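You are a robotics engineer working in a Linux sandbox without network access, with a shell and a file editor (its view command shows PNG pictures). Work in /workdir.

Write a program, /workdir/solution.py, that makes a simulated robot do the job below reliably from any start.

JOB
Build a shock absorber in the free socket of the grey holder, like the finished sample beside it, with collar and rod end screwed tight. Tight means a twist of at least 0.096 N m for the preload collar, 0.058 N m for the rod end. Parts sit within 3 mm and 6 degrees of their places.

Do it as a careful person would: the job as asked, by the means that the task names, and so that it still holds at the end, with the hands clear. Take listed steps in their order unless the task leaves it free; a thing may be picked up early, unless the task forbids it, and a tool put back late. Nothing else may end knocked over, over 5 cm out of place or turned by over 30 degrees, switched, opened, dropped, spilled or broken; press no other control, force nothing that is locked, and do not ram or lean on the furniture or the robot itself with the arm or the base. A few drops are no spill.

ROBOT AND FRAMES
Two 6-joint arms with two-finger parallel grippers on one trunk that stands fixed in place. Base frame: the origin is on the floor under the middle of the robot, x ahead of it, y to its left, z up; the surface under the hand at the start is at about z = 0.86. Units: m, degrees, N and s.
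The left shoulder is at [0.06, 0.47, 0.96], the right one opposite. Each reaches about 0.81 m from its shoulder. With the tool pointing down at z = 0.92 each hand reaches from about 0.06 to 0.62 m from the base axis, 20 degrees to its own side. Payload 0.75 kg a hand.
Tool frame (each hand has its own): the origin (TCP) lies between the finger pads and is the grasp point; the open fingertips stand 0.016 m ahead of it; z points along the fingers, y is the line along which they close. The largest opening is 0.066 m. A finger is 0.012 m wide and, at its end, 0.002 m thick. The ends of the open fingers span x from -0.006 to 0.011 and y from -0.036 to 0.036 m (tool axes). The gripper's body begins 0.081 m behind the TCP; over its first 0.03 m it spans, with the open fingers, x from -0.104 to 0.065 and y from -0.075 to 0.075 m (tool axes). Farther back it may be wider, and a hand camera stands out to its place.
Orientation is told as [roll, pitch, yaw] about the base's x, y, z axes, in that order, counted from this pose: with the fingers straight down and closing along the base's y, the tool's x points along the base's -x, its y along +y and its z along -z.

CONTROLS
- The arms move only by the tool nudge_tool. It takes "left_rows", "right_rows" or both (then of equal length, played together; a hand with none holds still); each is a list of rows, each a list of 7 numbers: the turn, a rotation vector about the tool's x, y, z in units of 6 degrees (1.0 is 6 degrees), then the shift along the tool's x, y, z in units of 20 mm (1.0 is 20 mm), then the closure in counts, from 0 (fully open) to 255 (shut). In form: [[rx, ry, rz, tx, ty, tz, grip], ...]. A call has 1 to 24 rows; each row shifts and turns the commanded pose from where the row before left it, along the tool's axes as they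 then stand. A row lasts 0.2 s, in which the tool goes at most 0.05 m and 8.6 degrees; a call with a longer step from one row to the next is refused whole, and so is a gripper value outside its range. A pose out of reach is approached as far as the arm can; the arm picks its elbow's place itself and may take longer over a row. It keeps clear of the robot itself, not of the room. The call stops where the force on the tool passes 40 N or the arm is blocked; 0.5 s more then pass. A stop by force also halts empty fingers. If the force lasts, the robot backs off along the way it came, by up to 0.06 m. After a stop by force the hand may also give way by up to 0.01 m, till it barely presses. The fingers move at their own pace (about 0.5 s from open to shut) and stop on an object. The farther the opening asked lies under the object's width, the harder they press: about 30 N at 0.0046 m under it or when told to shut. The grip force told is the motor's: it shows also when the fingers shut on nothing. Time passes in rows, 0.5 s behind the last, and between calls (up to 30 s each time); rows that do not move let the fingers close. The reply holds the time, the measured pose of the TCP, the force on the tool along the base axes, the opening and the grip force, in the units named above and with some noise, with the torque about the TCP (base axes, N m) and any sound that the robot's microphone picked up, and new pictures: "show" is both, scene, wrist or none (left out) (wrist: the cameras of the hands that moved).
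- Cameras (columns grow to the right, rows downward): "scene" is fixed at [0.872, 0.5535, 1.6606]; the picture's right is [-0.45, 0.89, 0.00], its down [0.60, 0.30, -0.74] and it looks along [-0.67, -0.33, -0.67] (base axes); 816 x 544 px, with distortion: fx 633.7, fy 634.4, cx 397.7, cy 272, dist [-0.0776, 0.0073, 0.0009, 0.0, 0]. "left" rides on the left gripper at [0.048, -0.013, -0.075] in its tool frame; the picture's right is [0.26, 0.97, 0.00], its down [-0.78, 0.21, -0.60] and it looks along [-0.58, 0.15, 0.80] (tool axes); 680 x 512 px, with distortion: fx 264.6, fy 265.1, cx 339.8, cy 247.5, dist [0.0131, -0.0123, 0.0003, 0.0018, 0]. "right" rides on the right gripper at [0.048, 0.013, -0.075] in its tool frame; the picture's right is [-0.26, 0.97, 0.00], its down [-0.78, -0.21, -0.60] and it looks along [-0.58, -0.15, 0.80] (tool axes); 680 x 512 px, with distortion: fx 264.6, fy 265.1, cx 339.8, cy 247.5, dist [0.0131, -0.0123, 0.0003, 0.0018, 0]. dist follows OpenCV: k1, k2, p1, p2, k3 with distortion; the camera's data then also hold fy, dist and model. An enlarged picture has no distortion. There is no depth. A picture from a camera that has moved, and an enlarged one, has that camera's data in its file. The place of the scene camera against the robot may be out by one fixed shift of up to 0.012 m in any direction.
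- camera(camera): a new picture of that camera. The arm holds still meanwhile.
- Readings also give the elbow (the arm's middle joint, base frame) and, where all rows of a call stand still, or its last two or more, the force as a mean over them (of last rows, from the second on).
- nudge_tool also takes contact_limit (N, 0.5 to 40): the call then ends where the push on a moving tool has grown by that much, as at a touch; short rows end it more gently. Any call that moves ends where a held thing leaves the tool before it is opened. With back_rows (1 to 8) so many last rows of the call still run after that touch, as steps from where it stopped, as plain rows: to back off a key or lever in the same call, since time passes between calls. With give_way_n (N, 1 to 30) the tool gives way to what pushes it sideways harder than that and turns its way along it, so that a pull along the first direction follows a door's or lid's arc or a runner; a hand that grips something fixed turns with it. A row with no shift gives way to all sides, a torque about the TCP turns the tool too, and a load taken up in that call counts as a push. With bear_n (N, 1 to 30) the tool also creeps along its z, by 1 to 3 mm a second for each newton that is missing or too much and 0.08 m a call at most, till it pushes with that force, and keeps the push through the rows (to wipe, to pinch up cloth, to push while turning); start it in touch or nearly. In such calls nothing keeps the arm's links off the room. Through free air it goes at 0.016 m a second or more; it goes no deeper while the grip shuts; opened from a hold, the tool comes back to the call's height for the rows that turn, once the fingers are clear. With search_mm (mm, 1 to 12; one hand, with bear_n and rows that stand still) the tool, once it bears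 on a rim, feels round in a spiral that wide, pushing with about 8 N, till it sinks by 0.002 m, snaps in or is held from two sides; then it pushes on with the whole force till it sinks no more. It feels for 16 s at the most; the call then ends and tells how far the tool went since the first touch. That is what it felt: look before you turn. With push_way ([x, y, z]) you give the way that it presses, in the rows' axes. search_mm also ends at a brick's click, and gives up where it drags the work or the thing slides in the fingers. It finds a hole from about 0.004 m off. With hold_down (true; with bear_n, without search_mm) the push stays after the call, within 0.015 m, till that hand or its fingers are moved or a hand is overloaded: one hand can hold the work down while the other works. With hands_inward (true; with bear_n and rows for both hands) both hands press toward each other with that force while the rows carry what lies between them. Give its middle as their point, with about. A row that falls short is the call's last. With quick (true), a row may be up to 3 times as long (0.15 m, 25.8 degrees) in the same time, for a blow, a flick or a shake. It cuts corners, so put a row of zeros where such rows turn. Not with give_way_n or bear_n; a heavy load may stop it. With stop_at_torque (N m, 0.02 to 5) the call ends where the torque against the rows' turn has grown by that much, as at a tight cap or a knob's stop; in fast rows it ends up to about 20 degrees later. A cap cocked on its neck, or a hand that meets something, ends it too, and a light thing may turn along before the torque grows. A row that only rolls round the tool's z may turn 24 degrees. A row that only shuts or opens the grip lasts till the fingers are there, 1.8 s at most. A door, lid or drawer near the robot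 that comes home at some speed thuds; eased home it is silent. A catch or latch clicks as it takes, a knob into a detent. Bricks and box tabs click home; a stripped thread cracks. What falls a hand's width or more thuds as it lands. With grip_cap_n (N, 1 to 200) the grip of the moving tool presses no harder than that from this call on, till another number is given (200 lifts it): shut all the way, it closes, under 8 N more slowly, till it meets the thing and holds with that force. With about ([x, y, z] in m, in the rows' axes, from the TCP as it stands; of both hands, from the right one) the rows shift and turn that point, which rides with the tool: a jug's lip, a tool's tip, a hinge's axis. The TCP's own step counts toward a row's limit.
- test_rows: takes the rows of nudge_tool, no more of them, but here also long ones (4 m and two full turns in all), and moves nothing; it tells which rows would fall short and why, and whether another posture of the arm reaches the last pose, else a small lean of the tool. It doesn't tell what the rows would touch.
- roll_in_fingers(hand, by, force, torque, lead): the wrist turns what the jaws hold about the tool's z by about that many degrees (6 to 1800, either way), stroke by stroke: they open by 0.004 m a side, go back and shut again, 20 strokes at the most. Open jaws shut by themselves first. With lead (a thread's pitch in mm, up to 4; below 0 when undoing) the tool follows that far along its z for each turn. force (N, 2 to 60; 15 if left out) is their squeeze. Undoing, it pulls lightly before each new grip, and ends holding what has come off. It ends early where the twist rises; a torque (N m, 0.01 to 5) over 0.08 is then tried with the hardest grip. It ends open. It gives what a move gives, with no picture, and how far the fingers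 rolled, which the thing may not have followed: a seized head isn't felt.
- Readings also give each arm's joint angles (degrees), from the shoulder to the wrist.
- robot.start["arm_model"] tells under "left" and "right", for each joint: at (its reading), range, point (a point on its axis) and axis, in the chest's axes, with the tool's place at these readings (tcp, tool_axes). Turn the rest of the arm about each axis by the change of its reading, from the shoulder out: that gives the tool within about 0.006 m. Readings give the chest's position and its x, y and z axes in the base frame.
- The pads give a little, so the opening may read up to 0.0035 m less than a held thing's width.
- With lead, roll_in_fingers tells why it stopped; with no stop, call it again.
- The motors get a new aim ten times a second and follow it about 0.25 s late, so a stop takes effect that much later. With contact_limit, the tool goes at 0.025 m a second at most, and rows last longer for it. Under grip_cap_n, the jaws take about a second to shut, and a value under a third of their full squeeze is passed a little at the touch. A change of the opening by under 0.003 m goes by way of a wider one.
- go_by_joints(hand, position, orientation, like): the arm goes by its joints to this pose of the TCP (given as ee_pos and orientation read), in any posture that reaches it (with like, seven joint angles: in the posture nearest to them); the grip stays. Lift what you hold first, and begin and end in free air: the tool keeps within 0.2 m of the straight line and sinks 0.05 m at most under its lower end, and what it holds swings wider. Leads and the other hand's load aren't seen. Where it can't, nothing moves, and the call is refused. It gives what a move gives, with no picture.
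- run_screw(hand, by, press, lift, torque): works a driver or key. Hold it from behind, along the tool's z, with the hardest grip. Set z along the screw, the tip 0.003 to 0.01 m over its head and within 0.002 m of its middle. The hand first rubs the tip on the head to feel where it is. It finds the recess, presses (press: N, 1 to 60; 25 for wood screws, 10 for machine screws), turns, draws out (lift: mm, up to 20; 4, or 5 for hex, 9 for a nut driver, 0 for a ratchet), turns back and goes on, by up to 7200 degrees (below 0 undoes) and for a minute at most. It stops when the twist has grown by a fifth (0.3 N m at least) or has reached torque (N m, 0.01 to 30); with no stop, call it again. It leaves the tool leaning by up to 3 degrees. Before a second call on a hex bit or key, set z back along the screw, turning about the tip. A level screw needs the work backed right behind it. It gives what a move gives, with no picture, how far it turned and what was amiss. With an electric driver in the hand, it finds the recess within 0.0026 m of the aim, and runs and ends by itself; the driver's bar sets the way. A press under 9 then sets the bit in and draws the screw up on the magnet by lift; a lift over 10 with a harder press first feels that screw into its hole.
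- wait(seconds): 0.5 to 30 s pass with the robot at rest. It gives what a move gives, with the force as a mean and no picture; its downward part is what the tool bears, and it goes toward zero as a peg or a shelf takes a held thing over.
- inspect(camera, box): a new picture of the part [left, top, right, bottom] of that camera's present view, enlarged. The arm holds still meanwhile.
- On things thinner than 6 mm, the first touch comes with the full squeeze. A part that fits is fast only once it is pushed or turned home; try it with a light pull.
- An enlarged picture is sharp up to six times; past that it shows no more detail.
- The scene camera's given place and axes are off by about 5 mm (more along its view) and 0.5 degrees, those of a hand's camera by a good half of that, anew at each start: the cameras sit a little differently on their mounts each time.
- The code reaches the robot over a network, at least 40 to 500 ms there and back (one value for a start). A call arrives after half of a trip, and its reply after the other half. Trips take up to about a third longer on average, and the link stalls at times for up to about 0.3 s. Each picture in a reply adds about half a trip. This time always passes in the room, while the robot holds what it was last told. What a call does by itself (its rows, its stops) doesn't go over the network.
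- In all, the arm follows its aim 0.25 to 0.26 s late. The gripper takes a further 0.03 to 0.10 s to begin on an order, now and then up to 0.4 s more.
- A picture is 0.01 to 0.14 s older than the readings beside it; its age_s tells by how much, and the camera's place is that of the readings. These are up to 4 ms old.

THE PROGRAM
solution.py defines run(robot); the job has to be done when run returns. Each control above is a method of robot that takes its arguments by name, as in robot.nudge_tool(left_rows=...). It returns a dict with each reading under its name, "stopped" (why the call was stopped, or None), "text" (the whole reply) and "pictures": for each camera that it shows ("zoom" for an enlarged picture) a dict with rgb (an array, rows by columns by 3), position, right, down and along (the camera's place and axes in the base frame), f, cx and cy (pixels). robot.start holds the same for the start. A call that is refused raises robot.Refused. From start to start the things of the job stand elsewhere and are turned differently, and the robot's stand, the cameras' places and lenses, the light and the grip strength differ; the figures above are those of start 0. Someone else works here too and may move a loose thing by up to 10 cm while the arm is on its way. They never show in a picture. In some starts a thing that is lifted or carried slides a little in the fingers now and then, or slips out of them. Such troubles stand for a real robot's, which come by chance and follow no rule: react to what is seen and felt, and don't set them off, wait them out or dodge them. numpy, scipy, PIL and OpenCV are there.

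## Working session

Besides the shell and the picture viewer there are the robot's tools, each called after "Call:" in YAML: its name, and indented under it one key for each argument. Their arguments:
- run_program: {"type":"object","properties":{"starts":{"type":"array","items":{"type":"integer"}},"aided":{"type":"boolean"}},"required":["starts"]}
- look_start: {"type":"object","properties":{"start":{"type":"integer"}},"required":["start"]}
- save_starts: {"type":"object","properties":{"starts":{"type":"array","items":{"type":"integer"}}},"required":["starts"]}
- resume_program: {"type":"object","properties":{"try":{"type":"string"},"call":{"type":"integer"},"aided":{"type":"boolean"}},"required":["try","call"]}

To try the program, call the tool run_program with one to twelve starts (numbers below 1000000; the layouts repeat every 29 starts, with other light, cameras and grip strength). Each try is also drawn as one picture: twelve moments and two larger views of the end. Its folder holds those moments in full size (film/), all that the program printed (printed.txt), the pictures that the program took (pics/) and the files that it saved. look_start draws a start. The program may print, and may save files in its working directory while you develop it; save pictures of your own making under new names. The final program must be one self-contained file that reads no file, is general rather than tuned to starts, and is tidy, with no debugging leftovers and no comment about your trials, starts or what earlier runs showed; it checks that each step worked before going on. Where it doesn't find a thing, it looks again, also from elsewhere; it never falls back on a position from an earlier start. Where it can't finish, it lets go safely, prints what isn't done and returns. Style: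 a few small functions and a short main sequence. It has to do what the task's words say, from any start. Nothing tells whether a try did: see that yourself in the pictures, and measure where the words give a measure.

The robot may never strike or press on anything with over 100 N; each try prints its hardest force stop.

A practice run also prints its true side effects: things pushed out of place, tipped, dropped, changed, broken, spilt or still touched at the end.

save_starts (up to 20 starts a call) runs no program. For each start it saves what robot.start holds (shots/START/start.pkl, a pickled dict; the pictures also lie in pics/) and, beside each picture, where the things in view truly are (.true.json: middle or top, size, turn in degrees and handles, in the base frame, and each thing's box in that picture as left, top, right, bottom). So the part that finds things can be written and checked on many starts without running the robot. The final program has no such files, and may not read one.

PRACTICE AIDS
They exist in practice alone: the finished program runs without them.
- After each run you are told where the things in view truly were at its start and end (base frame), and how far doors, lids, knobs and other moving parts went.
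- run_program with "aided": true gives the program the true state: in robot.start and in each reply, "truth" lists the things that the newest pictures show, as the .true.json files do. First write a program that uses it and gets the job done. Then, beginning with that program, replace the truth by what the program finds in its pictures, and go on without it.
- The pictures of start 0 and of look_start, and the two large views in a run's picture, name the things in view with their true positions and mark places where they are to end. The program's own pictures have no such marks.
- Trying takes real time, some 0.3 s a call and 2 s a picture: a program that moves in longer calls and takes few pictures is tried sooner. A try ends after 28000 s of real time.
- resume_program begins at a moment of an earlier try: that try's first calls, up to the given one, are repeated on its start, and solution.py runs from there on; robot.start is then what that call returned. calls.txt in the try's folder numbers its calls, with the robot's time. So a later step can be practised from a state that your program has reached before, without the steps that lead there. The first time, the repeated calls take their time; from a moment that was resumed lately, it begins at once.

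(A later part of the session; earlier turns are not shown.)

View /workdir/view/a.png

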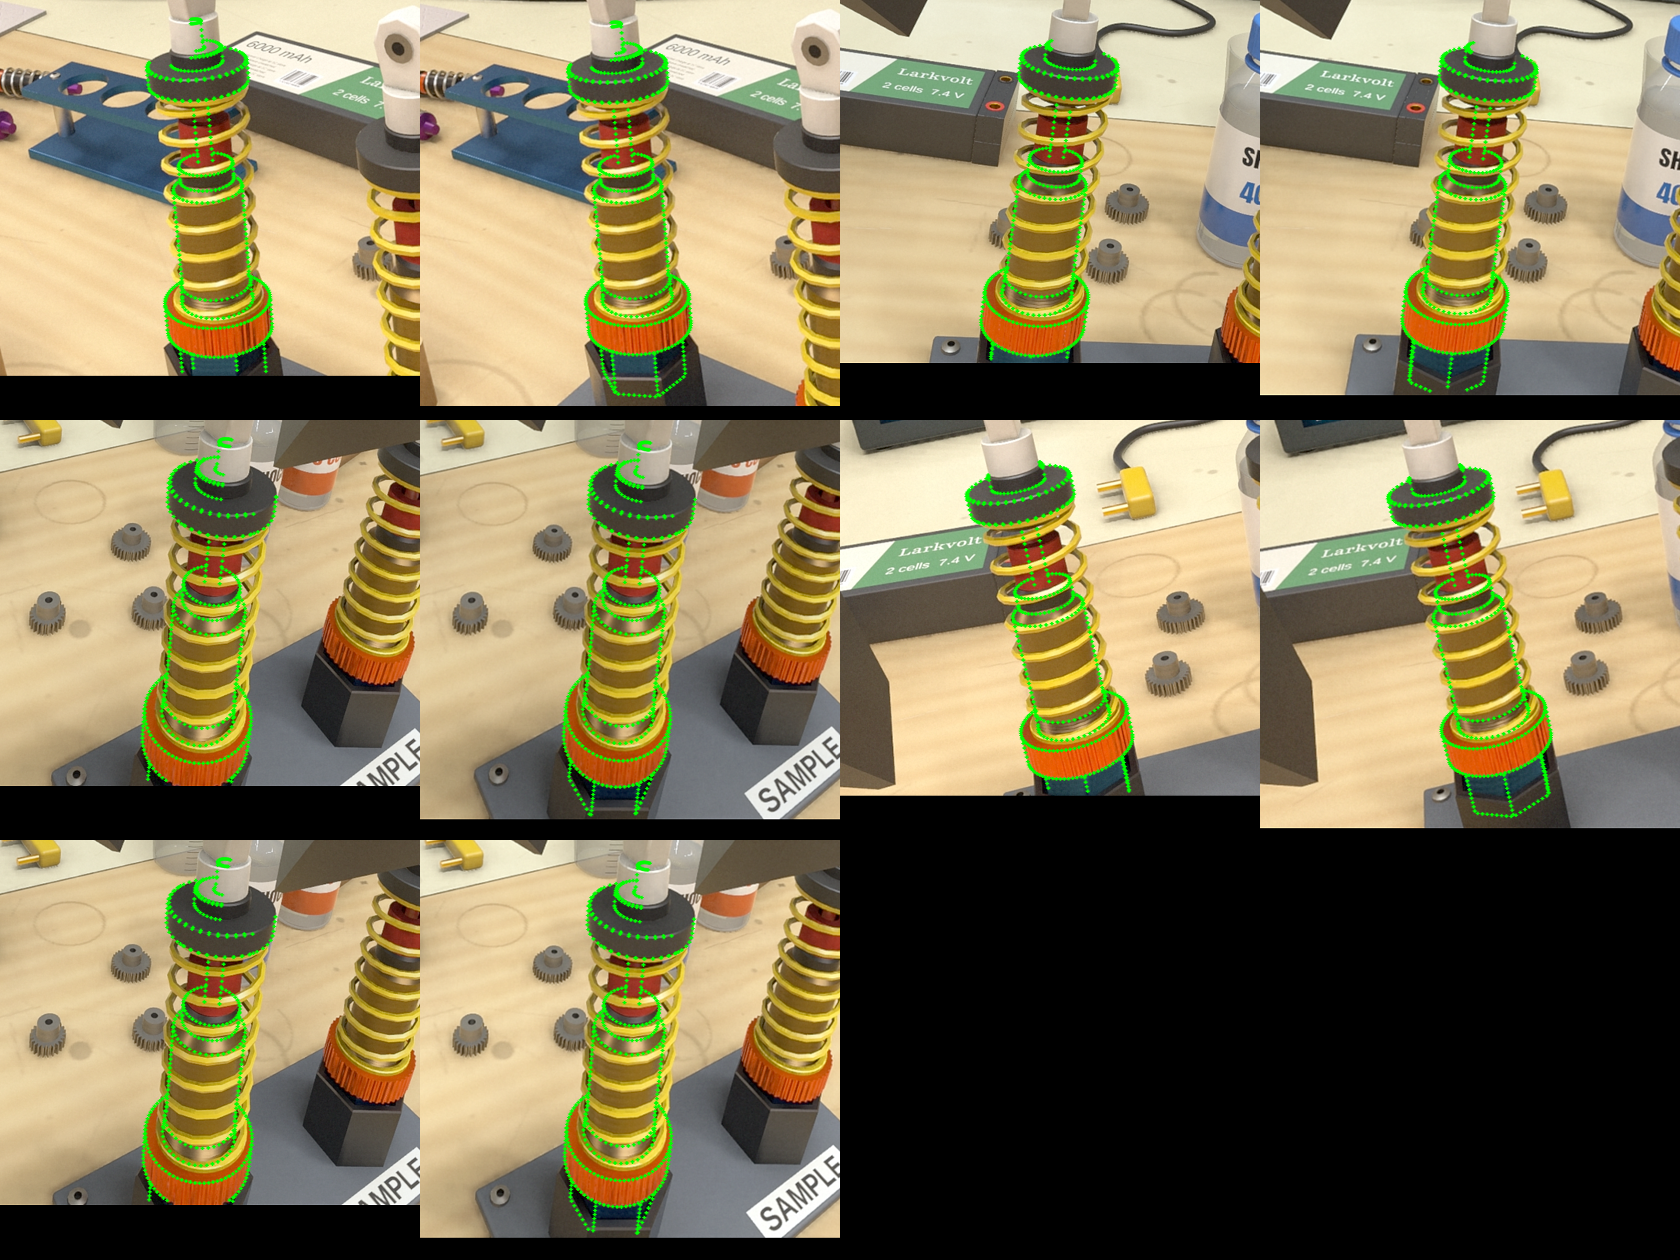

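```bash
cd /workdir; ls; wc -l src/*.py; cat src/f_job.py
```

```text
dev
pics
runs
shots
solution.py
src
start0
view
  136 src/a_geo.py
  122 src/b_see.py
   60 src/c_things.py
  242 src/d_arm.py
   77 src/e_plan.py
  429 src/f_job.py
 1066 total


# ---------------------------------------------------------------- the bench

# Fingertips, heading and lean of the left hand, which the right one mirrors: lookouts in the base frame
# with their height over the bench, close views in the work frame.
LOOKOUTS = [((200, 170, 290), -10, 28), ((330, 330, 270), -60, 35), ((230, 150, 270), -10, 10), ((280, 80, 240), 0, 30)]
CLOSE_VIEWS = [((-110, 30, 200), -25, 20), ((-130, 110, 185), -55, 35), ((-170, 0, 170), 0, 30),
               ((-150, -60, 180), 15, 25), ((-120, 20, 170), -20, 40)]
SEARCHED = np.stack(np.meshgrid(np.arange(200, 640, GRID), np.arange(-500, 400, GRID), [BENCH]), -1)[:, :, 0]
# Posts to keep clear of: the holder, the build, and the back of the bench with its tools and bottles.
HOLDER_POSTS, BUILD_POSTS = [(0, -72, 16, 146), (0, 0, 40, 8), (0, -72, 40, 8)], [(0, 0, 17, 31), (0, 0, 15, 146)]
BACK_POSTS = [(10070, 0, 10000, 36), (130, -120, 60, 108), (130, -270, 65, 75)]


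class Bench:
    """What is known of the things on the bench, and how the hands move and look among them."""

    def __init__(self, robot):
        self.robot, self.arms = robot, [Arm(robot, hand) for hand in ("left", "right")]
        self.places, self.block, self.done, self.build, self.axis, self.carry = {}, [], [], [], np.eye(4), None

    def posts(self, without=None):
        """What stands about besides the build."""
        loose = [(*self.places[p.name][:2, 3], max(p.width / 2, 10), p.height)
                 for p in PARTS if p.name in self.places and p is not without]
        return HOLDER_POSTS + BACK_POSTS + self.block + loose

    def travel(self, arm, goal, grip=None, load=()):
        """Takes a hand to the goal, once the other one is out of the way."""
        self.park(self.arms[arm is self.arms[0]])
        points = np.r_[hand_points(max(arm.grip, arm.opening, grip or 0)), np.reshape(load, (-1, 3))]
        arm.follow(route(arm, arm.tool(), goal, self.posts() + BUILD_POSTS, points), grip)

    def park(self, arm):
        home = pose((250, arm.side * 420, BENCH + 290)) @ FINGERS_DOWN
        if norm(arm.command - home) > 1:
            if arm.sightings:
                arm.follow(route(arm, arm.tool(), arm.stand @ home, self.posts() + BUILD_POSTS, hand_points(arm.opening)))
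            arm.swing(home)

    def look_out(self, arm, point, heading, lean):
        mirrored = hand_pose(np.multiply(point, [1, arm.side, 1]), arm.side * heading, lean)
        self.travel(arm, arm.stand @ up(BENCH) @ mirrored, OPEN)

    def look_close(self, arm, point, heading, lean):
        goal = hand_pose(np.multiply(point, [1, arm.side, 1]) - [0, 20, 0], arm.side * heading, lean)
        wrist = apply(goal, [0, 0, -200]) - apply(arm.stand, arm.pivots[1])
        too_far = max(norm(wrist[:2]) - np.sqrt(580 ** 2 - wrist[2] ** 2), 0)
        self.travel(arm, pose(-too_far * unit(wrist * [1, 1, 0])) @ goal, OPEN)

    def find_holder(self, arm):
        """Puts the arm's work frame on the holder, which it knows by the sample's spring."""
        stand = arm.stand
        for lookout in LOOKOUTS:
            self.look_out(arm, *lookout)
            area = apply(stand, SEARCHED)
            for place in likely_places(arm.look(area[::20, ::20], 0), SAMPLE_SPRING, area)[:3]:
                arm.stand = SAMPLE_AT @ pose(-place) @ stand
                if arm.sight(45):
                    return
            arm.stand = stand
        raise Trouble("the holder is not to be seen")

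    def calibrate(self, arm):
        """Learns how the camera sits on the hand, where the holder is, and how far the arm's readings err."""
        mounts = []
        for point, heading, _ in LOOKOUTS:
            self.look_out(arm, point, heading, 0)
            mounts.append(arm.find_mount())
            if mounts[-1].score > 0.6:
                break
        arm.mount = max(mounts, key=lambda found: found.score).pose
        self.find_holder(arm)
        for view in CLOSE_VIEWS:
            self.look_close(arm, *view)
            arm.sight(25)
        if len(arm.sightings) < 3:
            raise Trouble("the holder is not seen well enough")

    def survey(self):
        """Looks over the bench from one lookout after the other, until it knows where all loose parts are."""
        for lookout, arm in product(LOOKOUTS, self.arms[::-1]):
            missing = [part for part in PARTS if part.name not in [*self.places, *self.done]]
            if not missing:
                return
            self.look_out(arm, *lookout)
            arm.sight(15, self.build)
            area = apply(arm.stand, SEARCHED) * [1, 1, 0]
            view = arm.look(area[::20, ::20], 0, moved(drum(19, 0, 150), SAMPLE_AT) + drum(19, 0, 150 if self.build else 32))
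            for part in missing:
                places = [place for place in likely_places(view, part, area) if gap(place[None], self.posts()) > -3]
                for place in places[:3]:
                    found = arm.see(part, [pose(place)], 20, [15, 15, 1.5, 0.3, 0.3, 10], enough=0)
                    if found.score > 0.45:
                        self.places[part.name] = pose(found.pose[:3, 3] * [1, 1, 0], (0, 0, twist(found.pose)[5]))
                        self.block = self.block or [(*found.pose[:2, 3], 29, 26)] * (part.shape is BODY)
                        break

    def locate(self, part):
        """Tells whether the part stands loose on the bench, and looks for it if need be."""
        if part.name not in self.places:
            self.survey()
        return part.name in self.places

    def free_spot(self, part):
        """An empty spot in front of the holder, as near the robot's middle as may be."""
        spots = np.array([(x, y, 0) for x in (-140, -110) for y in range(-160, 161, 20)])
        return max(spots, key=lambda spot: min(gap(spot[None], self.posts(part)), 55)
                   - 0.1 * abs(apply(inv(self.arms[0].stand), spot)[1]))

    def empty_hands(self):
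        """Puts a part that trouble has left in a hand back where it came from."""
        if self.carry and self.carry.holding():
            self.carry.set_down(self.carry.source[:3, 3], self.carry.way.take)

    def sight(self, arm, screens):
        if arm.sight(15, self.build + screens):
            self.axis = np.eye(4)

    def find_axis(self, arm, screens):
        """Measures how the build, or else the empty socket, stands."""
        shape, span = (self.build, (45, 126)) if self.build else (HOLDER, (0, 45))
        found = arm.measure(shape, [self.axis], span, 2, [1.2, 1.2, 0.8, 0.7, 0.7, 2], screens, 0.45)
        if found.score > 0.35:
            self.axis = found.pose

    def seated(self, arm, part, height):
        """Checks that the part sits on the build near this height; tells its pose there."""
        if self.build:
            self.find_axis(arm, moved(drum(part.width / 2, part.foot, part.height), self.axis @ up(height)))
        guesses = [self.axis @ up(height + z) for z in (0, -3, 3)]
        found = arm.see(part, guesses, 2, [1, 1, 3, 1, 1, 10], moved(self.build, self.axis), 0.5)
        where = inv(self.axis) @ found.pose
        if found.score < 0.4 or norm(where[:2, 3]) > 3 or not part.seat - 2.5 < where[2, 3] < part.rest + 2.5:
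            raise Trouble(f"the {part.name} is not seen in its place")
        return where


# ---------------------------------------------------------------- carrying a part

HEADINGS = range(-110, 111, 5)
Way = namedtuple("Way", "score margin arm lean take put")


def passing_height(part):
    """The least height at which the part passes over what it goes on."""
    return 30 - part.foot if part.shape is BODY else 126.2


def plan_way(bench, part, source, spot=None):
    """The way with the most room to take the part at the source and set it on the build, or down at a spot."""
    points, posts, ways = hand_points(part.width + 18), bench.posts(part), []
    ends = [(source[:3, 3], (0, 35), posts + BUILD_POSTS),
            (np.zeros(3), (part.seat, passing_height(part) + 20), posts) if spot is None else (spot, (0, 30), posts + BUILD_POSTS)]
    for arm, lean in product(bench.arms, range(15, 51, 5)):
        def merit(heading, place, heights, posts):
            margin = min(room(arm, hand_pose(place + (part.hold + z) * UP, heading, lean), points, posts) for z in heights)
            aside = abs(heading - outward(arm, place))
            return min(margin, 16, 3 * margin - 20) - 0.04 * aside - max(aside - 110, 0), margin

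        takes, puts = ({heading: merit(heading, *end) for heading in HEADINGS} for end in ends)
        for take in HEADINGS:
            put = take - 5 * round(twist(source)[5] / 5) if part.shape is BODY else max(puts, key=puts.get)
            if put in puts:
                scores, margins = zip(takes[take], puts[put])
                ways.append(Way(sum(scores) - 0.15 * abs(lean - 30), min(margins), arm, lean, take, put))
    return max(ways, key=lambda way: way.score)


def let_go(arm, part):
    arm.set_grip(part.width + 14)
    arm.move(pose(12 * UP - 25 * ahead(heading_of(arm.tool()))) @ arm.tool(), 8)


class Carry:
    """One hand with one part, from taking it to letting it go; `held` is the part's pose in the tool frame."""

    def __init__(self, bench, part, way):
        self.bench, self.part, self.way, self.arm = bench, part, way, way.arm
        self.source, self.held = bench.places[part.name], None

    def deliver(self, spot=None):
        """Takes the part and sets it on the build, or down at a spot."""
        self.bench.carry = self
        self.pick()
        if spot is None:
            self.set_in()
        else:
            self.set_down(spot, self.way.put)

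    def holding(self):
        return self.held is not None and self.arm.grip == 0 and self.arm.opening > self.part.width / 3

    def find(self, radius, spread):
        """Measures the part on the bench from close by."""
        part, expected = self.part, self.source
        found = self.arm.see(part, [expected], radius, spread)
        if found.score < 0.48:
            self.bench.places.clear()
            raise Trouble(f"the {part.name} is not where it was seen")
        self.source = self.bench.places[part.name] = found.pose
        if norm((found.pose - expected)[:2, 3]) > 15:
            raise Trouble(f"the {part.name} has moved")

    def pick(self):
        arm, part, forward = self.arm, self.part, ahead(self.way.take)

        def grasp(above=0):
            spot = apply(self.source, part.hold * UP) + (0.5 if part.height < 30 else 4) * forward
            return hand_pose(spot + above * (UP - 0.5 * forward), self.way.take, self.way.lean)

        self.bench.travel(arm, grasp(35), OPEN)
        self.find(10, [5, 5, 1.5, 0.3, 0.3, 10])
        arm.move(grasp(8), 10, part.width + 18)
        self.find(2, [2, 2, 1, 0.3, 0.3, 3])
        arm.sink(CORNER, apply(grasp(), CORNER), 4)
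        arm.settle(CORNER, apply(grasp(), CORNER), 1.2, tries=2)
        arm.set_grip(0, part.squeeze, 7)
        self.held = inv(arm.tool()) @ self.bench.places.pop(part.name)
        self.held[1, 3] -= apply(self.held, part.hold * UP)[1]
        arm.move(up(40) @ arm.tool(), 8)
        self.check()

    def check(self, screens=()):
        """Measures how the part lies in the hand; it may have slid or swung between the pads."""
        if not self.holding():
            raise Trouble(f"the {self.part.name} is not in the hand")
        tool = self.arm.tool()
        found = self.arm.see(self.part, [tool @ self.held], 2, [1.5, 1.5, 1.5, 2, 2, 10], screens, 0)
        if found.score < 0.6:
            swung = [tool @ up(10) @ pose(turn=(0, angle, 0)) @ up(-10) @ self.held for angle in sorted(range(-30, 31, 6), key=abs)]
            other = self.arm.see(self.part, swung, 12, [5, 2, 5, 8, 8, 10], screens, 0)
            found = other if other.score > found.score + 0.05 else found
        if found.score > 0.35:
            self.held = inv(tool) @ found.pose

    def shape(self):
        return moved(self.part.shape, self.arm.tool() @ self.held)

    def tool_for(self, T, heading):
        """The tool pose that holds the part at T, turned about its axis to suit the heading."""
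        x, y, _ = (hand_pose((0, 0, 0), heading, self.way.lean) @ self.held)[:3, 0]
        yaw = np.degrees(np.arctan2(y, x))
        return T @ up(0, 60 * round(yaw / 60) if self.part.shape is BODY else yaw) @ inv(self.held)

    def travel(self, goal):
        rims = np.r_[ring(self.part.width / 2, self.part.foot, 8), ring(self.part.width / 2, self.part.height, 8)]
        self.bench.travel(self.arm, goal, load=apply(self.held, rims))
        self.check()

    def set_down(self, spot, heading):
        """Stands the part on the bench, as upright as the room for the hand allows."""
        arm, part = self.arm, self.part

        def over(height):
            points, grasp = hand_points(part.width + 14), spot + part.hold * UP
            upright, planned = self.tool_for(pose(spot), heading), hand_pose(grasp, heading, self.way.lean)
            roomy = [T for T in [upright, *between(upright, planned, turn=3)] if room(arm, T, points, self.bench.posts()) > 0]
            return up(height) @ [*roomy, planned][0]

        self.travel(over(30))
        arm.move(over(25), 6)
        arm.sink(apply(self.held, part.foot * UP), spot + (part.foot - 2) * UP, 4)
        let_go(arm, part)
        self.bench.places[part.name] = pose(spot)

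    def set_in(self):
        """Brings the part over the build, lowers it to where it rests and lets go."""
        arm, part, bench = self.arm, self.part, self.bench

        def over(height):
            return self.tool_for(bench.axis @ up(passing_height(part) + height), self.way.put)

        def spot(height):
            return apply(bench.axis, (height + part.foot) * UP) + beyond * ahead(self.way.put)

        self.travel(pose(-60 * ahead(self.way.put)) @ over(20))
        bench.sight(arm, self.shape())
        arm.move(over(20), 10)
        for beyond in (0, 0, 1, -1):  # the camera is least sure of the distance
            try:
                arm.move(over(7), 3)
                self.check()
                bench.find_axis(arm, self.shape())
                foot = apply(self.held, part.foot * UP)
                arm.sink(foot, spot(part.meet + 2.5), 7)
                arm.settle(foot, spot(part.meet), 0.5)
                if arm.sink(foot, spot(max(part.meet - 4, part.rest - 1)), 2.5):
                    arm.sink(foot, spot(part.rest), 7)
                self.check(moved(bench.build or SOCKET, bench.axis))
                if (inv(bench.axis) @ arm.tool() @ self.held)[2, 3] < min(part.rest + 2.5, (part.rest + part.meet) / 2):
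                    return let_go(arm, part)
            finally:
                if self.holding():
                    arm.move(over(20), 10)
        raise Trouble(f"the {part.name} does not go on")


def bring(bench, part):
    """Takes the part to the build, by way of a free spot if that gives more room; tells which arm did."""
    source = bench.places[part.name]
    way = plan_way(bench, part, source)
    if way.margin < 8 and part.shape is not BODY:
        spot = bench.free_spot(part)
        first, then = plan_way(bench, part, source, spot), plan_way(bench, part, pose(spot))
        if min(first.margin, then.margin) > way.margin + 3:
            Carry(bench, part, first).deliver(spot)
            way = then
    if way.margin < -3:
        bench.places.clear()
        raise Trouble(f"there is no room to take the {part.name}")
    Carry(bench, part, way).deliver()
    return way.arm


# ---------------------------------------------------------------- screwing

def plan_strokes(bench, part, height):
    """The arm, lean and headings for a long clockwise stroke round the build."""
    points, strokes = hand_points(part.width + 14), []
    for arm, lean in product(bench.arms, range(20, 56, 5)):
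        easiest = outward(arm, np.zeros(3))
        free = [h for h in HEADINGS if room(arm, hand_pose(height * UP, h, lean), points, bench.posts()) > 9]
        for run in np.split(free, np.flatnonzero(np.diff(free) > 5) + 1):
            strokes += [(min(first - last, 105) - abs(lean - 35) - 0.3 * max(first - easiest, easiest - last),
                         (arm, lean, first, last)) for first in run for last in run if first > last + 15]
    if not strokes:
        raise Trouble(f"there is no room to turn the {part.name}")
    return max(strokes, key=lambda entry: entry[0])[1]


def arc(spot, start, end, lean):
    return [hand_pose(spot, heading, lean) for heading in np.linspace(start, end, int(abs(end - start) / 7) + 2)]


def turn(arm, part, spot, start, end, lean, torques):
    """Grips the part and turns it; tells the heading reached, and whether the part withstood its torque."""
    arm.settle(CORNER, spot, 2, 1.8, 3)
    arm.hold_on()
    arm.set_grip(0)
    stages, stuck = np.linspace(start, end, int((start - end) / 36) + 2), False
    for a, b in zip(stages, stages[1:]):  # in stages, because a stuck part would roll the fingers off
        arm.follow(arc(spot - UP, a, b, lean), free=False)
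        idle = np.median(torques)
        torques.append(arm.torque())
        stuck = torques[-1] - idle > 0.6 * part.torque and arm.torque(4) - idle > part.torque
        if stuck:
            break
    arm.follow(arc(spot, b, b, lean), part.width + 14, free=False)
    return b, stuck


def tighten(bench, part, where):
    """Screws the part down stroke by stroke, until it has withstood its torque on its seat three times."""
    hold = 0.5 if part.shape is COLLAR else 10
    arm, lean, first, last = plan_strokes(bench, part, part.seat + hold)
    heading, torques, tight = (first + last) / 2, [0.02] * 3, 0

    def spot():
        return apply(bench.axis, (where[2, 3] + hold) * UP)

    bench.travel(arm, hand_pose(spot() + 20 * UP - 40 * ahead(heading), heading, lean), part.width + 14)
    bench.sight(arm, moved(part.shape, where))
    where = bench.seated(arm, part, where[2, 3])
    arm.move(hand_pose(spot(), heading, lean), 6)
    try:
        for count in range(1, 121):
            square = first - (first - twist(bench.axis @ where)[5]) % 90  # where the pads meet the eye's flats
            start = square if part.shape is ROD_END and square > last + 30 else first
            arm.follow(arc(spot(), heading, start, lean))
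            heading, stuck = turn(arm, part, spot(), start, last, lean, torques)
            where = where @ up(0, heading - start)
            if stuck or count % 3 == 0:
                where = bench.seated(arm, part, where[2, 3])
            tight += stuck and where[2, 3] < part.seat + 1
            if tight == 3:
                return
        raise Trouble(f"the {part.name} does not get tight")
    finally:
        let_go(arm, part)


# ---------------------------------------------------------------- the job

def mount(bench, part):
    """Puts one part in its place for good, with a fresh look and a new try after any trouble."""
    released = False
    for attempt in range(8):
        try:
            bench.empty_hands()
            if not released and bench.locate(part):
                arm, released = bring(bench, part), True
            else:
                arm, released = bench.arms[attempt % 2], False
                bench.look_close(arm, *CLOSE_VIEWS[attempt % len(CLOSE_VIEWS)])
                bench.sight(arm, [])
            where = bench.seated(arm, part, part.rest)
            if part.torque:
                tighten(bench, part, where)
            if part.shape is not STOP and part.shape is not SPRING:  # these sit too loosely to show the axis
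                bench.build = bench.build + moved(part.shape, up(part.seat))
            return bench.done.append(part.name)
        except (Trouble, bench.robot.Refused) as trouble:
            reason = trouble
    raise reason


def withdraw(bench):
    for arm in bench.arms:
        try:
            bench.empty_hands()
            bench.park(arm)
        except (Trouble, bench.robot.Refused) as trouble:
            print(f"The {arm.hand} hand could not be parked: {trouble}.")


def run(robot):
    bench = Bench(robot)
    try:
        withdraw(bench)
        for arm in bench.arms:
            bench.calibrate(arm)
        for part in PARTS:
            mount(bench, part)
        print("The shock absorber is built, with collar and rod end tight.")
    except (Trouble, robot.Refused) as trouble:
        print(f"Not done: {', '.join(p.name for p in PARTS if p.name not in bench.done)}; {trouble}.")
    withdraw(bench)
```

```bash
cd /workdir; cat src/a_geo.py src/b_see.py src/c_things.py
```

```text
"""Builds a shock absorber in the free socket of the holder.

Lengths are in mm and angles in degrees. The work frame has its origin on the bench under the free
socket, z up, and the sample on its -y side.
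"""
from collections import namedtuple
from itertools import product

import cv2
import numpy as np
from numpy.linalg import inv, norm
from scipy.optimize import least_squares
from scipy.spatial import ConvexHull
from scipy.spatial.transform import Rotation


class Trouble(Exception):
    """A step did not work."""


# ---------------------------------------------------------------- poses and shapes

UP = np.array([0, 0, 1.0])


def pose(shift=(0, 0, 0), turn=(0, 0, 0)):
    T = np.eye(4)
    T[:3, :3], T[:3, 3] = cv2.Rodrigues(np.radians(np.asarray(turn, float)))[0], shift
    return T


def twist(T):
    return np.r_[T[:3, 3], Rotation.from_matrix(T[:3, :3]).as_rotvec(degrees=True)]


def screw(x):
    return pose(x[:3], x[3:])


def up(height, yaw=0):
    return pose((0, 0, height), (0, 0, yaw))


def apply(T, points):
    return np.asarray(points) @ T[:3, :3].T + T[:3, 3]


def unit(v):
    return v / (norm(v, axis=-1, keepdims=True) + 1e-12)


# A shape is a list of convex pieces. Each row of `edges` is a point on an edge, the edge's direction
# and the normals of the two faces that meet there; `planes` bound the volume that hides other edges.
Piece = namedtuple("Piece", "edges planes")


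def stroke(a, b, left=(0, 0, 0), right=(0, 0, 0), spacing=1.5):
    a, b = np.asarray(a, float), np.asarray(b, float)
    count = int(np.clip(round(norm(b - a) / spacing), 1, 24))
    return [[a + (b - a) * (i + 0.5) / count, unit(b - a), left, right] for i in range(count)]


def solid(corners, show="bst"):
    """The convex hull of the corners, showing the edges at its bottom, sides and top as asked."""
    hull, edges = ConvexHull(corners), []
    low, high = corners[:, 2].min(), corners[:, 2].max()
    for i, j in np.ndindex(hull.neighbors.shape):
        left, right = hull.equations[[i, hull.neighbors[i, j]], :3]
        a, b = corners[np.delete(hull.simplices[i], j)]
        kind = "b" if a[2] == b[2] == low else "t" if a[2] == b[2] == high else "s"
        if i < hull.neighbors[i, j] and left @ right < 0.9999 and kind in show:
            edges += stroke(a, b, left, right)
    return [Piece(np.reshape(edges, (-1, 4, 3)), np.unique(hull.equations.round(5), axis=0))]


def ring(radius, z, sides=40):
    t = np.linspace(0, 2 * np.pi, sides, endpoint=False)
    return np.c_[radius * np.cos(t), radius * np.sin(t), np.full(sides, z)]


def lathe(profile, show="bst", sides=40):
    return solid(np.concatenate([ring(radius, z, sides) for radius, z in profile]), show)


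def drum(radius, low, high, show="bst", bevel=0, sides=40):
    profile = [(radius - bevel, low), (radius, low + bevel), (radius, high - bevel), (radius - bevel, high)]
    return lathe(sorted(set(profile)), show, sides)


def block(x, y, low, high, show="bst"):
    return solid(np.array([(i, j, k) for i in (-x, x) for j in (-y, y) for k in (low, high)], float), show)


def line(points, closed=False):
    ends = np.roll(points, -1, 0) if closed else points[1:]
    return [Piece(np.array([e for a, b in zip(points, ends) for e in stroke(a, b)]), np.zeros((0, 4)))]


def circle(radius, z, sides=20):
    return line(ring(radius, z, sides), True)


def wire(path, radius, sides=18):
    edges = []
    for a, b in zip(path, path[1:]):
        along = unit(b - a)
        across = unit(np.cross(along, UP))
        out = ring(1, 0, 2 * sides) @ [across, np.cross(along, across), along]
        edges += [[(a + b) / 2 + radius * out[k - 1], along, out[k - 2], out[k]] for k in range(0, 2 * sides, 2)]
    return [Piece(np.array(edges), np.zeros((0, 4)))]


def moved(shape, T):
    back = inv(T)
    return [Piece(p.edges @ T[:3, :3].T + np.outer([1, 0, 0, 0], T[:3, 3]), p.planes @ back) for p in shape]


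def hidden(points, eye, shape):
    """Which of the points a piece of the shape hides from the eye."""
    result = np.zeros(len(points), bool)
    for planes in (p.planes for p in shape if len(p.planes)):
        near, far = points @ planes[:, :3].T + planes[:, 3] + 0.15, planes @ np.r_[eye, 1] + 0.15
        cross = near / (near - far + 1e-12)
        enter = np.where(near > far, cross, 0).max(1, initial=0)
        leave = np.where(near <= far, cross, 1).min(1, initial=1)
        result |= enter < leave
    return result


def outline(shape, eye, screens=()):
    """Points and directions of the shape's creases and silhouettes that the eye sees."""
    points, along, left, right = np.concatenate([p.edges for p in shape]).transpose(1, 0, 2)
    a, b = ((eye - points) * left).sum(1) >= 0, ((eye - points) * right).sum(1) >= 0
    keep = (a != b) | (a & ((left * right).sum(1) < 0.93))
    keep[keep] = ~hidden(points[keep], eye, [*shape, *screens])
    return points[keep], along[keep]


# ---------------------------------------------------------------- pictures

GRID = 2.5
TINTS = np.array([[0.1, 0.1, 0.1], [1, -1, 0], [0, 1, -1]])  # log RGB to brightness, redness and yellowness


def camera_pose(picture):
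    axes = Rotation.from_matrix(np.column_stack([picture[k] for k in ("right", "down", "along")]))
    return pose(1000 * np.asarray(picture["position"]), axes.as_rotvec(degrees=True))


class View:
    """An enlarged picture, its camera's pose in the work frame, and what blocks its sight."""

    def __init__(self, picture, camera, screens=()):
        self.rgb = cv2.GaussianBlur(picture["rgb"].astype(np.float32), (0, 0), 0.8)
        self.f, self.centre = picture["f"], np.array([picture["cx"], picture["cy"]])
        self.camera, self.screens = camera, list(screens)

    def pixels(self, points):
        seen = apply(inv(self.camera), points)
        return self.centre + self.f * seen[..., :2] / np.maximum(seen[..., 2:], 1)

    def covers(self, uv, margin=4):
        return ((uv > margin) & (uv < np.array(self.rgb.shape[1::-1]) - 1 - margin)).all(-1)

    def edges(self, shape, T):
        """The shape's edges at pose T: pixels, normals, and how a twist of T moves them along these."""
        eye = inv(T) @ self.camera
        points, along = outline(shape, eye[:3, 3], moved(self.screens, inv(T)))
        uv = self.pixels(apply(T, points))
        normal = unit(self.pixels(apply(T, points + 0.01 * along)) - uv)[:, ::-1] * [1, -1]
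        depth = apply(inv(eye), points)[:, 2:]
        pull = np.c_[self.f * normal, ((self.centre - uv) * normal).sum(1)] / depth @ eye[:3, :3].T
        keep = self.covers(uv)
        return uv[keep], normal[keep], np.c_[pull, np.radians(np.cross(points, pull))][keep]

    def offsets(self, uv, normal, reach):
        """How far along each normal the picture's nearest clear edge lies, and how clear it is."""
        steps = np.arange(-int(2 * reach) - 3, int(2 * reach) + 4) / 2
        probe = uv[:, None] + normal[:, None] * steps[:, None]
        sideways = normal[:, None, ::-1] * [1, -1]
        profile = np.mean([cv2.remap(self.rgb, (probe + k * sideways).astype(np.float32), None, cv2.INTER_CUBIC,
                                     borderMode=cv2.BORDER_REPLICATE) for k in (-3, -1.5, 0, 1.5, 3)], 0)
        slope, steps = norm(profile[:, 2:] - profile[:, :-2], axis=2), steps[2:-2]
        a, b, c = slope[:, :-2], slope[:, 1:-1], slope[:, 2:]
        merit = np.where((b >= a) & (b > c) & (b > 2.5), np.sqrt(b) * np.exp(-(steps / reach) ** 2), 0)
        best = np.arange(len(uv)), merit.argmax(1)
        a, b, c = a[best], b[best], c[best]
        return steps[best[1]] + (a - c) / 4 / np.minimum(a - 2 * b + c, -1e-6), (merit[best] > 0) * np.minimum(b / 12, 1)

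    def edge_maps(self, shrink):
        """For twelve directions, how much each pixel of the shrunk picture looks like an edge across it."""
        small = cv2.resize(16 * np.sqrt(self.rgb), None, fx=1 / shrink, fy=1 / shrink, interpolation=cv2.INTER_AREA)
        gx, gy = (cv2.Sobel(cv2.GaussianBlur(small, (0, 0), 0.7), -1, *d) / 8 for d in ((1, 0), (0, 1)))
        slopes = np.array([norm(gx * np.cos(a) + gy * np.sin(a), axis=2) for a in np.arange(12) * np.pi / 12])
        clear = np.maximum(slopes - 1.5 * np.roll(slopes, 6, 0), 0).astype(np.float32)
        return np.array([cv2.GaussianBlur(m / (m + 4), (0, 0), 1) for m in clear])


Fit = namedtuple("Fit", "pose score doubt")


def scan(view, shape, guesses, radius, shrink=2):
    """The best of the guessed poses, and where it fits when shifted across the view by up to radius."""
    depth = apply(inv(view.camera), guesses[0][:3, 3])[2]
    reach, best = int(np.clip(radius * view.f / depth / shrink, 1, 150)), (-1, guesses[0], guesses[0])
    maps = np.pad(view.edge_maps(shrink), ((0, 0), (reach, reach), (reach, reach)))
    for T in guesses:
        uv, normal, pull = view.edges(shape, T)
        if len(uv) < 12:
            continue
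        ways = np.round(np.arctan2(normal[:, 1], normal[:, 0]) * 12 / np.pi).astype(int) % 12
        votes = sum(maps[k, v:v + 2 * reach + 1, u:u + 2 * reach + 1]
                    for k, (u, v) in zip(ways, (uv / shrink).astype(int))) / (len(uv) + 10)
        if votes.max() > best[0]:
            shift = shrink * (np.array(np.unravel_index(votes.argmax(), votes.shape))[::-1] - reach)
            best = votes.max(), T, T @ pose(np.linalg.lstsq(pull[:, :3], normal @ shift, rcond=0.01)[0])
    return best[1:]


def fit(view, shape, expected, start, spread, reach=8):
    """Lays the shape's edges onto those in the view; spread tells how far from `expected` it may be."""
    T, stiffness = start, np.diag(1 / np.asarray(spread, float))
    for reach in np.geomspace(reach, 1.5, 7):
        uv, normal, pull = view.edges(shape, T)
        if len(uv) < 12:
            return Fit(expected, 0, np.diag(spread) ** 2)
        offset, clear = view.offsets(uv, normal, reach)
        step, drift = np.zeros(6), twist(inv(expected) @ T)
        for softness in (1, 0.5, 0.25, 0.25):
            weight = clear / np.hypot(1, (pull @ step - offset) / (softness * reach)) / np.sqrt(reach)
            system = np.r_[pull * weight[:, None], stiffness]
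            step = np.linalg.lstsq(system, np.r_[offset * weight, -stiffness @ drift], rcond=None)[0]
        T = T @ screw(step)
    near = abs(pull @ step - offset) < np.maximum(0.8, 0.16 * norm(pull[:, :3], axis=1))
    return Fit(T, np.mean(np.minimum(2 * clear, 1) * near), inv(system.T @ system))


def likely_places(view, part, bench):
    """The points of the bench's grid where the view shows a patch of the part's colour and size, best first."""
    def layer(image, z):
        return cv2.remap(image.astype(np.float32), view.pixels(bench + [0, 0, z]).astype(np.float32), None, cv2.INTER_LINEAR)

    def in_sight(points):
        return view.covers(view.pixels(points)) & ~hidden(points, view.camera[:3, 3], view.screens)

    tint, probes = np.log(view.rgb + 12) @ TINTS.T, bench[::6, ::6].reshape(-1, 3)
    u, v = view.pixels(probes[in_sight(probes)]).astype(int).T
    tint -= np.median(tint[v, u], 0)
    share = tint @ part.tint / norm(part.tint) ** 2
    stray = norm(tint - share[..., None] * part.tint, axis=2) / (0.35 * norm(part.tint) * np.maximum(share, 0.5))
    alike = np.clip(share, 0, 1) * np.exp(-0.5 * (stray ** 2 + np.maximum(share - 1.5, 0) ** 2))
    bare = np.exp(-(norm(tint, axis=2) / 0.15) ** 2)
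    layers = np.mean([layer(np.dstack([alike, bare]), z) for z in np.linspace(*part.band, 5)], 0)
    near, far = (cv2.GaussianBlur(layers, (0, 0), size / GRID) for size in (0.3 * part.width, 0.5 * part.width + 12))
    votes = (near[..., 0] - 1.3 * far[..., 0]) * far[..., 1] ** 0.7
    peaks = (votes == cv2.dilate(votes, np.ones((11, 11)))) & (votes > 0.04)
    places = bench[peaks][np.argsort(-votes[peaks])]
    return places[in_sight(places + [0, 0, np.mean(part.band)])]


# ---------------------------------------------------------------- the things of the job

def fingers(opening):
    """Both fingers in the tool frame: their volume, and the edges that show well."""
    shape = []
    for side in (1, -1):
        def at(x, y, back):
            return np.array([x, side * (opening / 2 - 0.1 + y), 15.8 - back])
        front, rear, notch = at(-1.3, 0, 0), at(9.5, 0, 0), at(2.8, 1.45, 18.1)
        shape += line([at(-11.1, 2.4, 30), front, rear, at(14.8, 2.4, 30)])
        shape += line([at(0, 2.4, 30), notch, at(5.5, 2.4, 30)])
        corners = [at(x, y, back) for back, xs, ys in ((0, (-1.3, 9.5), (0.2, 1.5)), (60, (-21, 20), (5, 26)))
                   for x in xs for y in ys]
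        shape += solid(np.array(corners), "")
        shape += solid(np.array([at(x, y, back) for x, back in ((18, 50), (35, 62), (35, 80), (0, 80))
                                 for y in (4, 28)]), "")
    return shape


def eye():
    profile = ((4.85, 8.7), (6.76, 18.74), (5.06, 23.9), (0, 26))
    shape = solid(np.unique([(x, side * y, z) for x in (-3.54, 3.54) for side in (1, -1) for y, z in profile], axis=0), "st")
    return shape + [p for x in (-3.88, 3.88) for r in (1.57, 3.52) for p in moved(circle(r, 0, 16), pose((x, 0, 18.95), (0, 90, 0)))]


def spring():
    coil = np.tile(ring(11.85, 0, 12), (8, 1))[:85] + np.outer(np.linspace(3, 62, 85), [0, 0, 1])
    ends = [drum(12.7, z, z + 2)[0]._replace(planes=np.zeros((0, 4))) for z in (0, 63)]
    return wire(coil, 1.04) + ends + circle(10.45, 2, 40) + circle(10.45, 65, 40)


SAMPLE_AT = pose((0, -72, 0))
BODY = (drum(12.4, 18, 34.2, sides=6) + drum(9.9, 34.2, 48.7, "st") + drum(9.57, 48.7, 78, "st")
        + lathe([(9.57, 78), (7.48, 80.5)], "t") + drum(7.48, 80.5, 85, "st") + drum(2, 85, 126.2, "st"))
COLLAR = drum(15, 0, 9) + circle(10.2, 9, 40)
STOP = drum(7, 0, 12, bevel=0.3) + circle(3.4, 12)
SPRING = spring()
CUP = drum(9, 0, 4, "") + drum(13.5, 4, 10, bevel=0.3) + drum(7, 9.7, 14, "st", 0.3) + circle(2.4, 14)
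ROD_END = drum(6.5, 0, 9, bevel=0.3) + eye()
SOCKET = drum(17, 4.6, 30, sides=6)
HOLDER = (moved(block(30.36, 64.73, -1.1, 4.6, "bt"), pose((0, -36, 0))) + SOCKET + circle(14.4, 30, 6)
          + [p for x in (-25.26, 25.26) for y in (-95.25, 23.25) for p in moved(circle(2.3, 4.6, 12), pose((x, y, 0)))]
          + moved(SOCKET + drum(15, 34.8, 43.9) + drum(9.57, 43.9, 78, "s") + drum(9, 43.9, 109, "")
                  + moved(CUP, up(104.7)) + moved(ROD_END, up(119.2)), SAMPLE_AT))

# Heights count from a part's own origin: `foot` is its lowest point, `hold` where the fingertips go, and
# `band` where it has its `tint` against the bench. `yaws` are the turns at which it looks different.
# `meet`, `rest` and `seat` are the origin's heights over the bench where it first meets the build, where
# it comes to rest by its weight, and where it ends. `torque` (N m) is what it is screwed to.
Part = namedtuple("Part", "name shape tint band yaws width foot height hold squeeze meet rest seat torque")
PARTS = [
    Part("shock body", BODY, (-0.3, 0.17, 0.37), (52, 76), range(-30, 30, 10), 19, 7, 126, 55, 15, 12, 0, 0, 0),
    Part("preload collar", COLLAR, (-0.22, 0.66, 0.46), (3, 9), [0], 30, 0, 9, 3, 10, 80.5, 38.2, 34.2, 0.15),
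    Part("bump stop", STOP, (-0.27, 0.95, -0.15), (3, 10), [0], 14, 0, 12, 4, 10, 126.2, 86, 86, 0),
    Part("shock spring", SPRING, (-0.09, 0.02, 0.45), (8, 58), range(-180, 180, 30), 25, 0, 65, 45, 10, 80.5, 43.2, 43.2, 0),
    Part("spring cup", CUP, (-0.3, -0.13, -0.27), (6, 12), [0], 27, 0, 14, 4, 10, 126.2, 104.7, 104.7, 0),
    Part("rod end", ROD_END, (-0.02, -0.08, -0.2), (5, 23), range(-90, 90, 15), 13, 0, 26, 3.5, 12, 126.2, 122.8, 119.2, 0.11)]
SAMPLE_SPRING = PARTS[3]._replace(tint=(-0.23, 0.07, 0.6), band=(50, 100))
```

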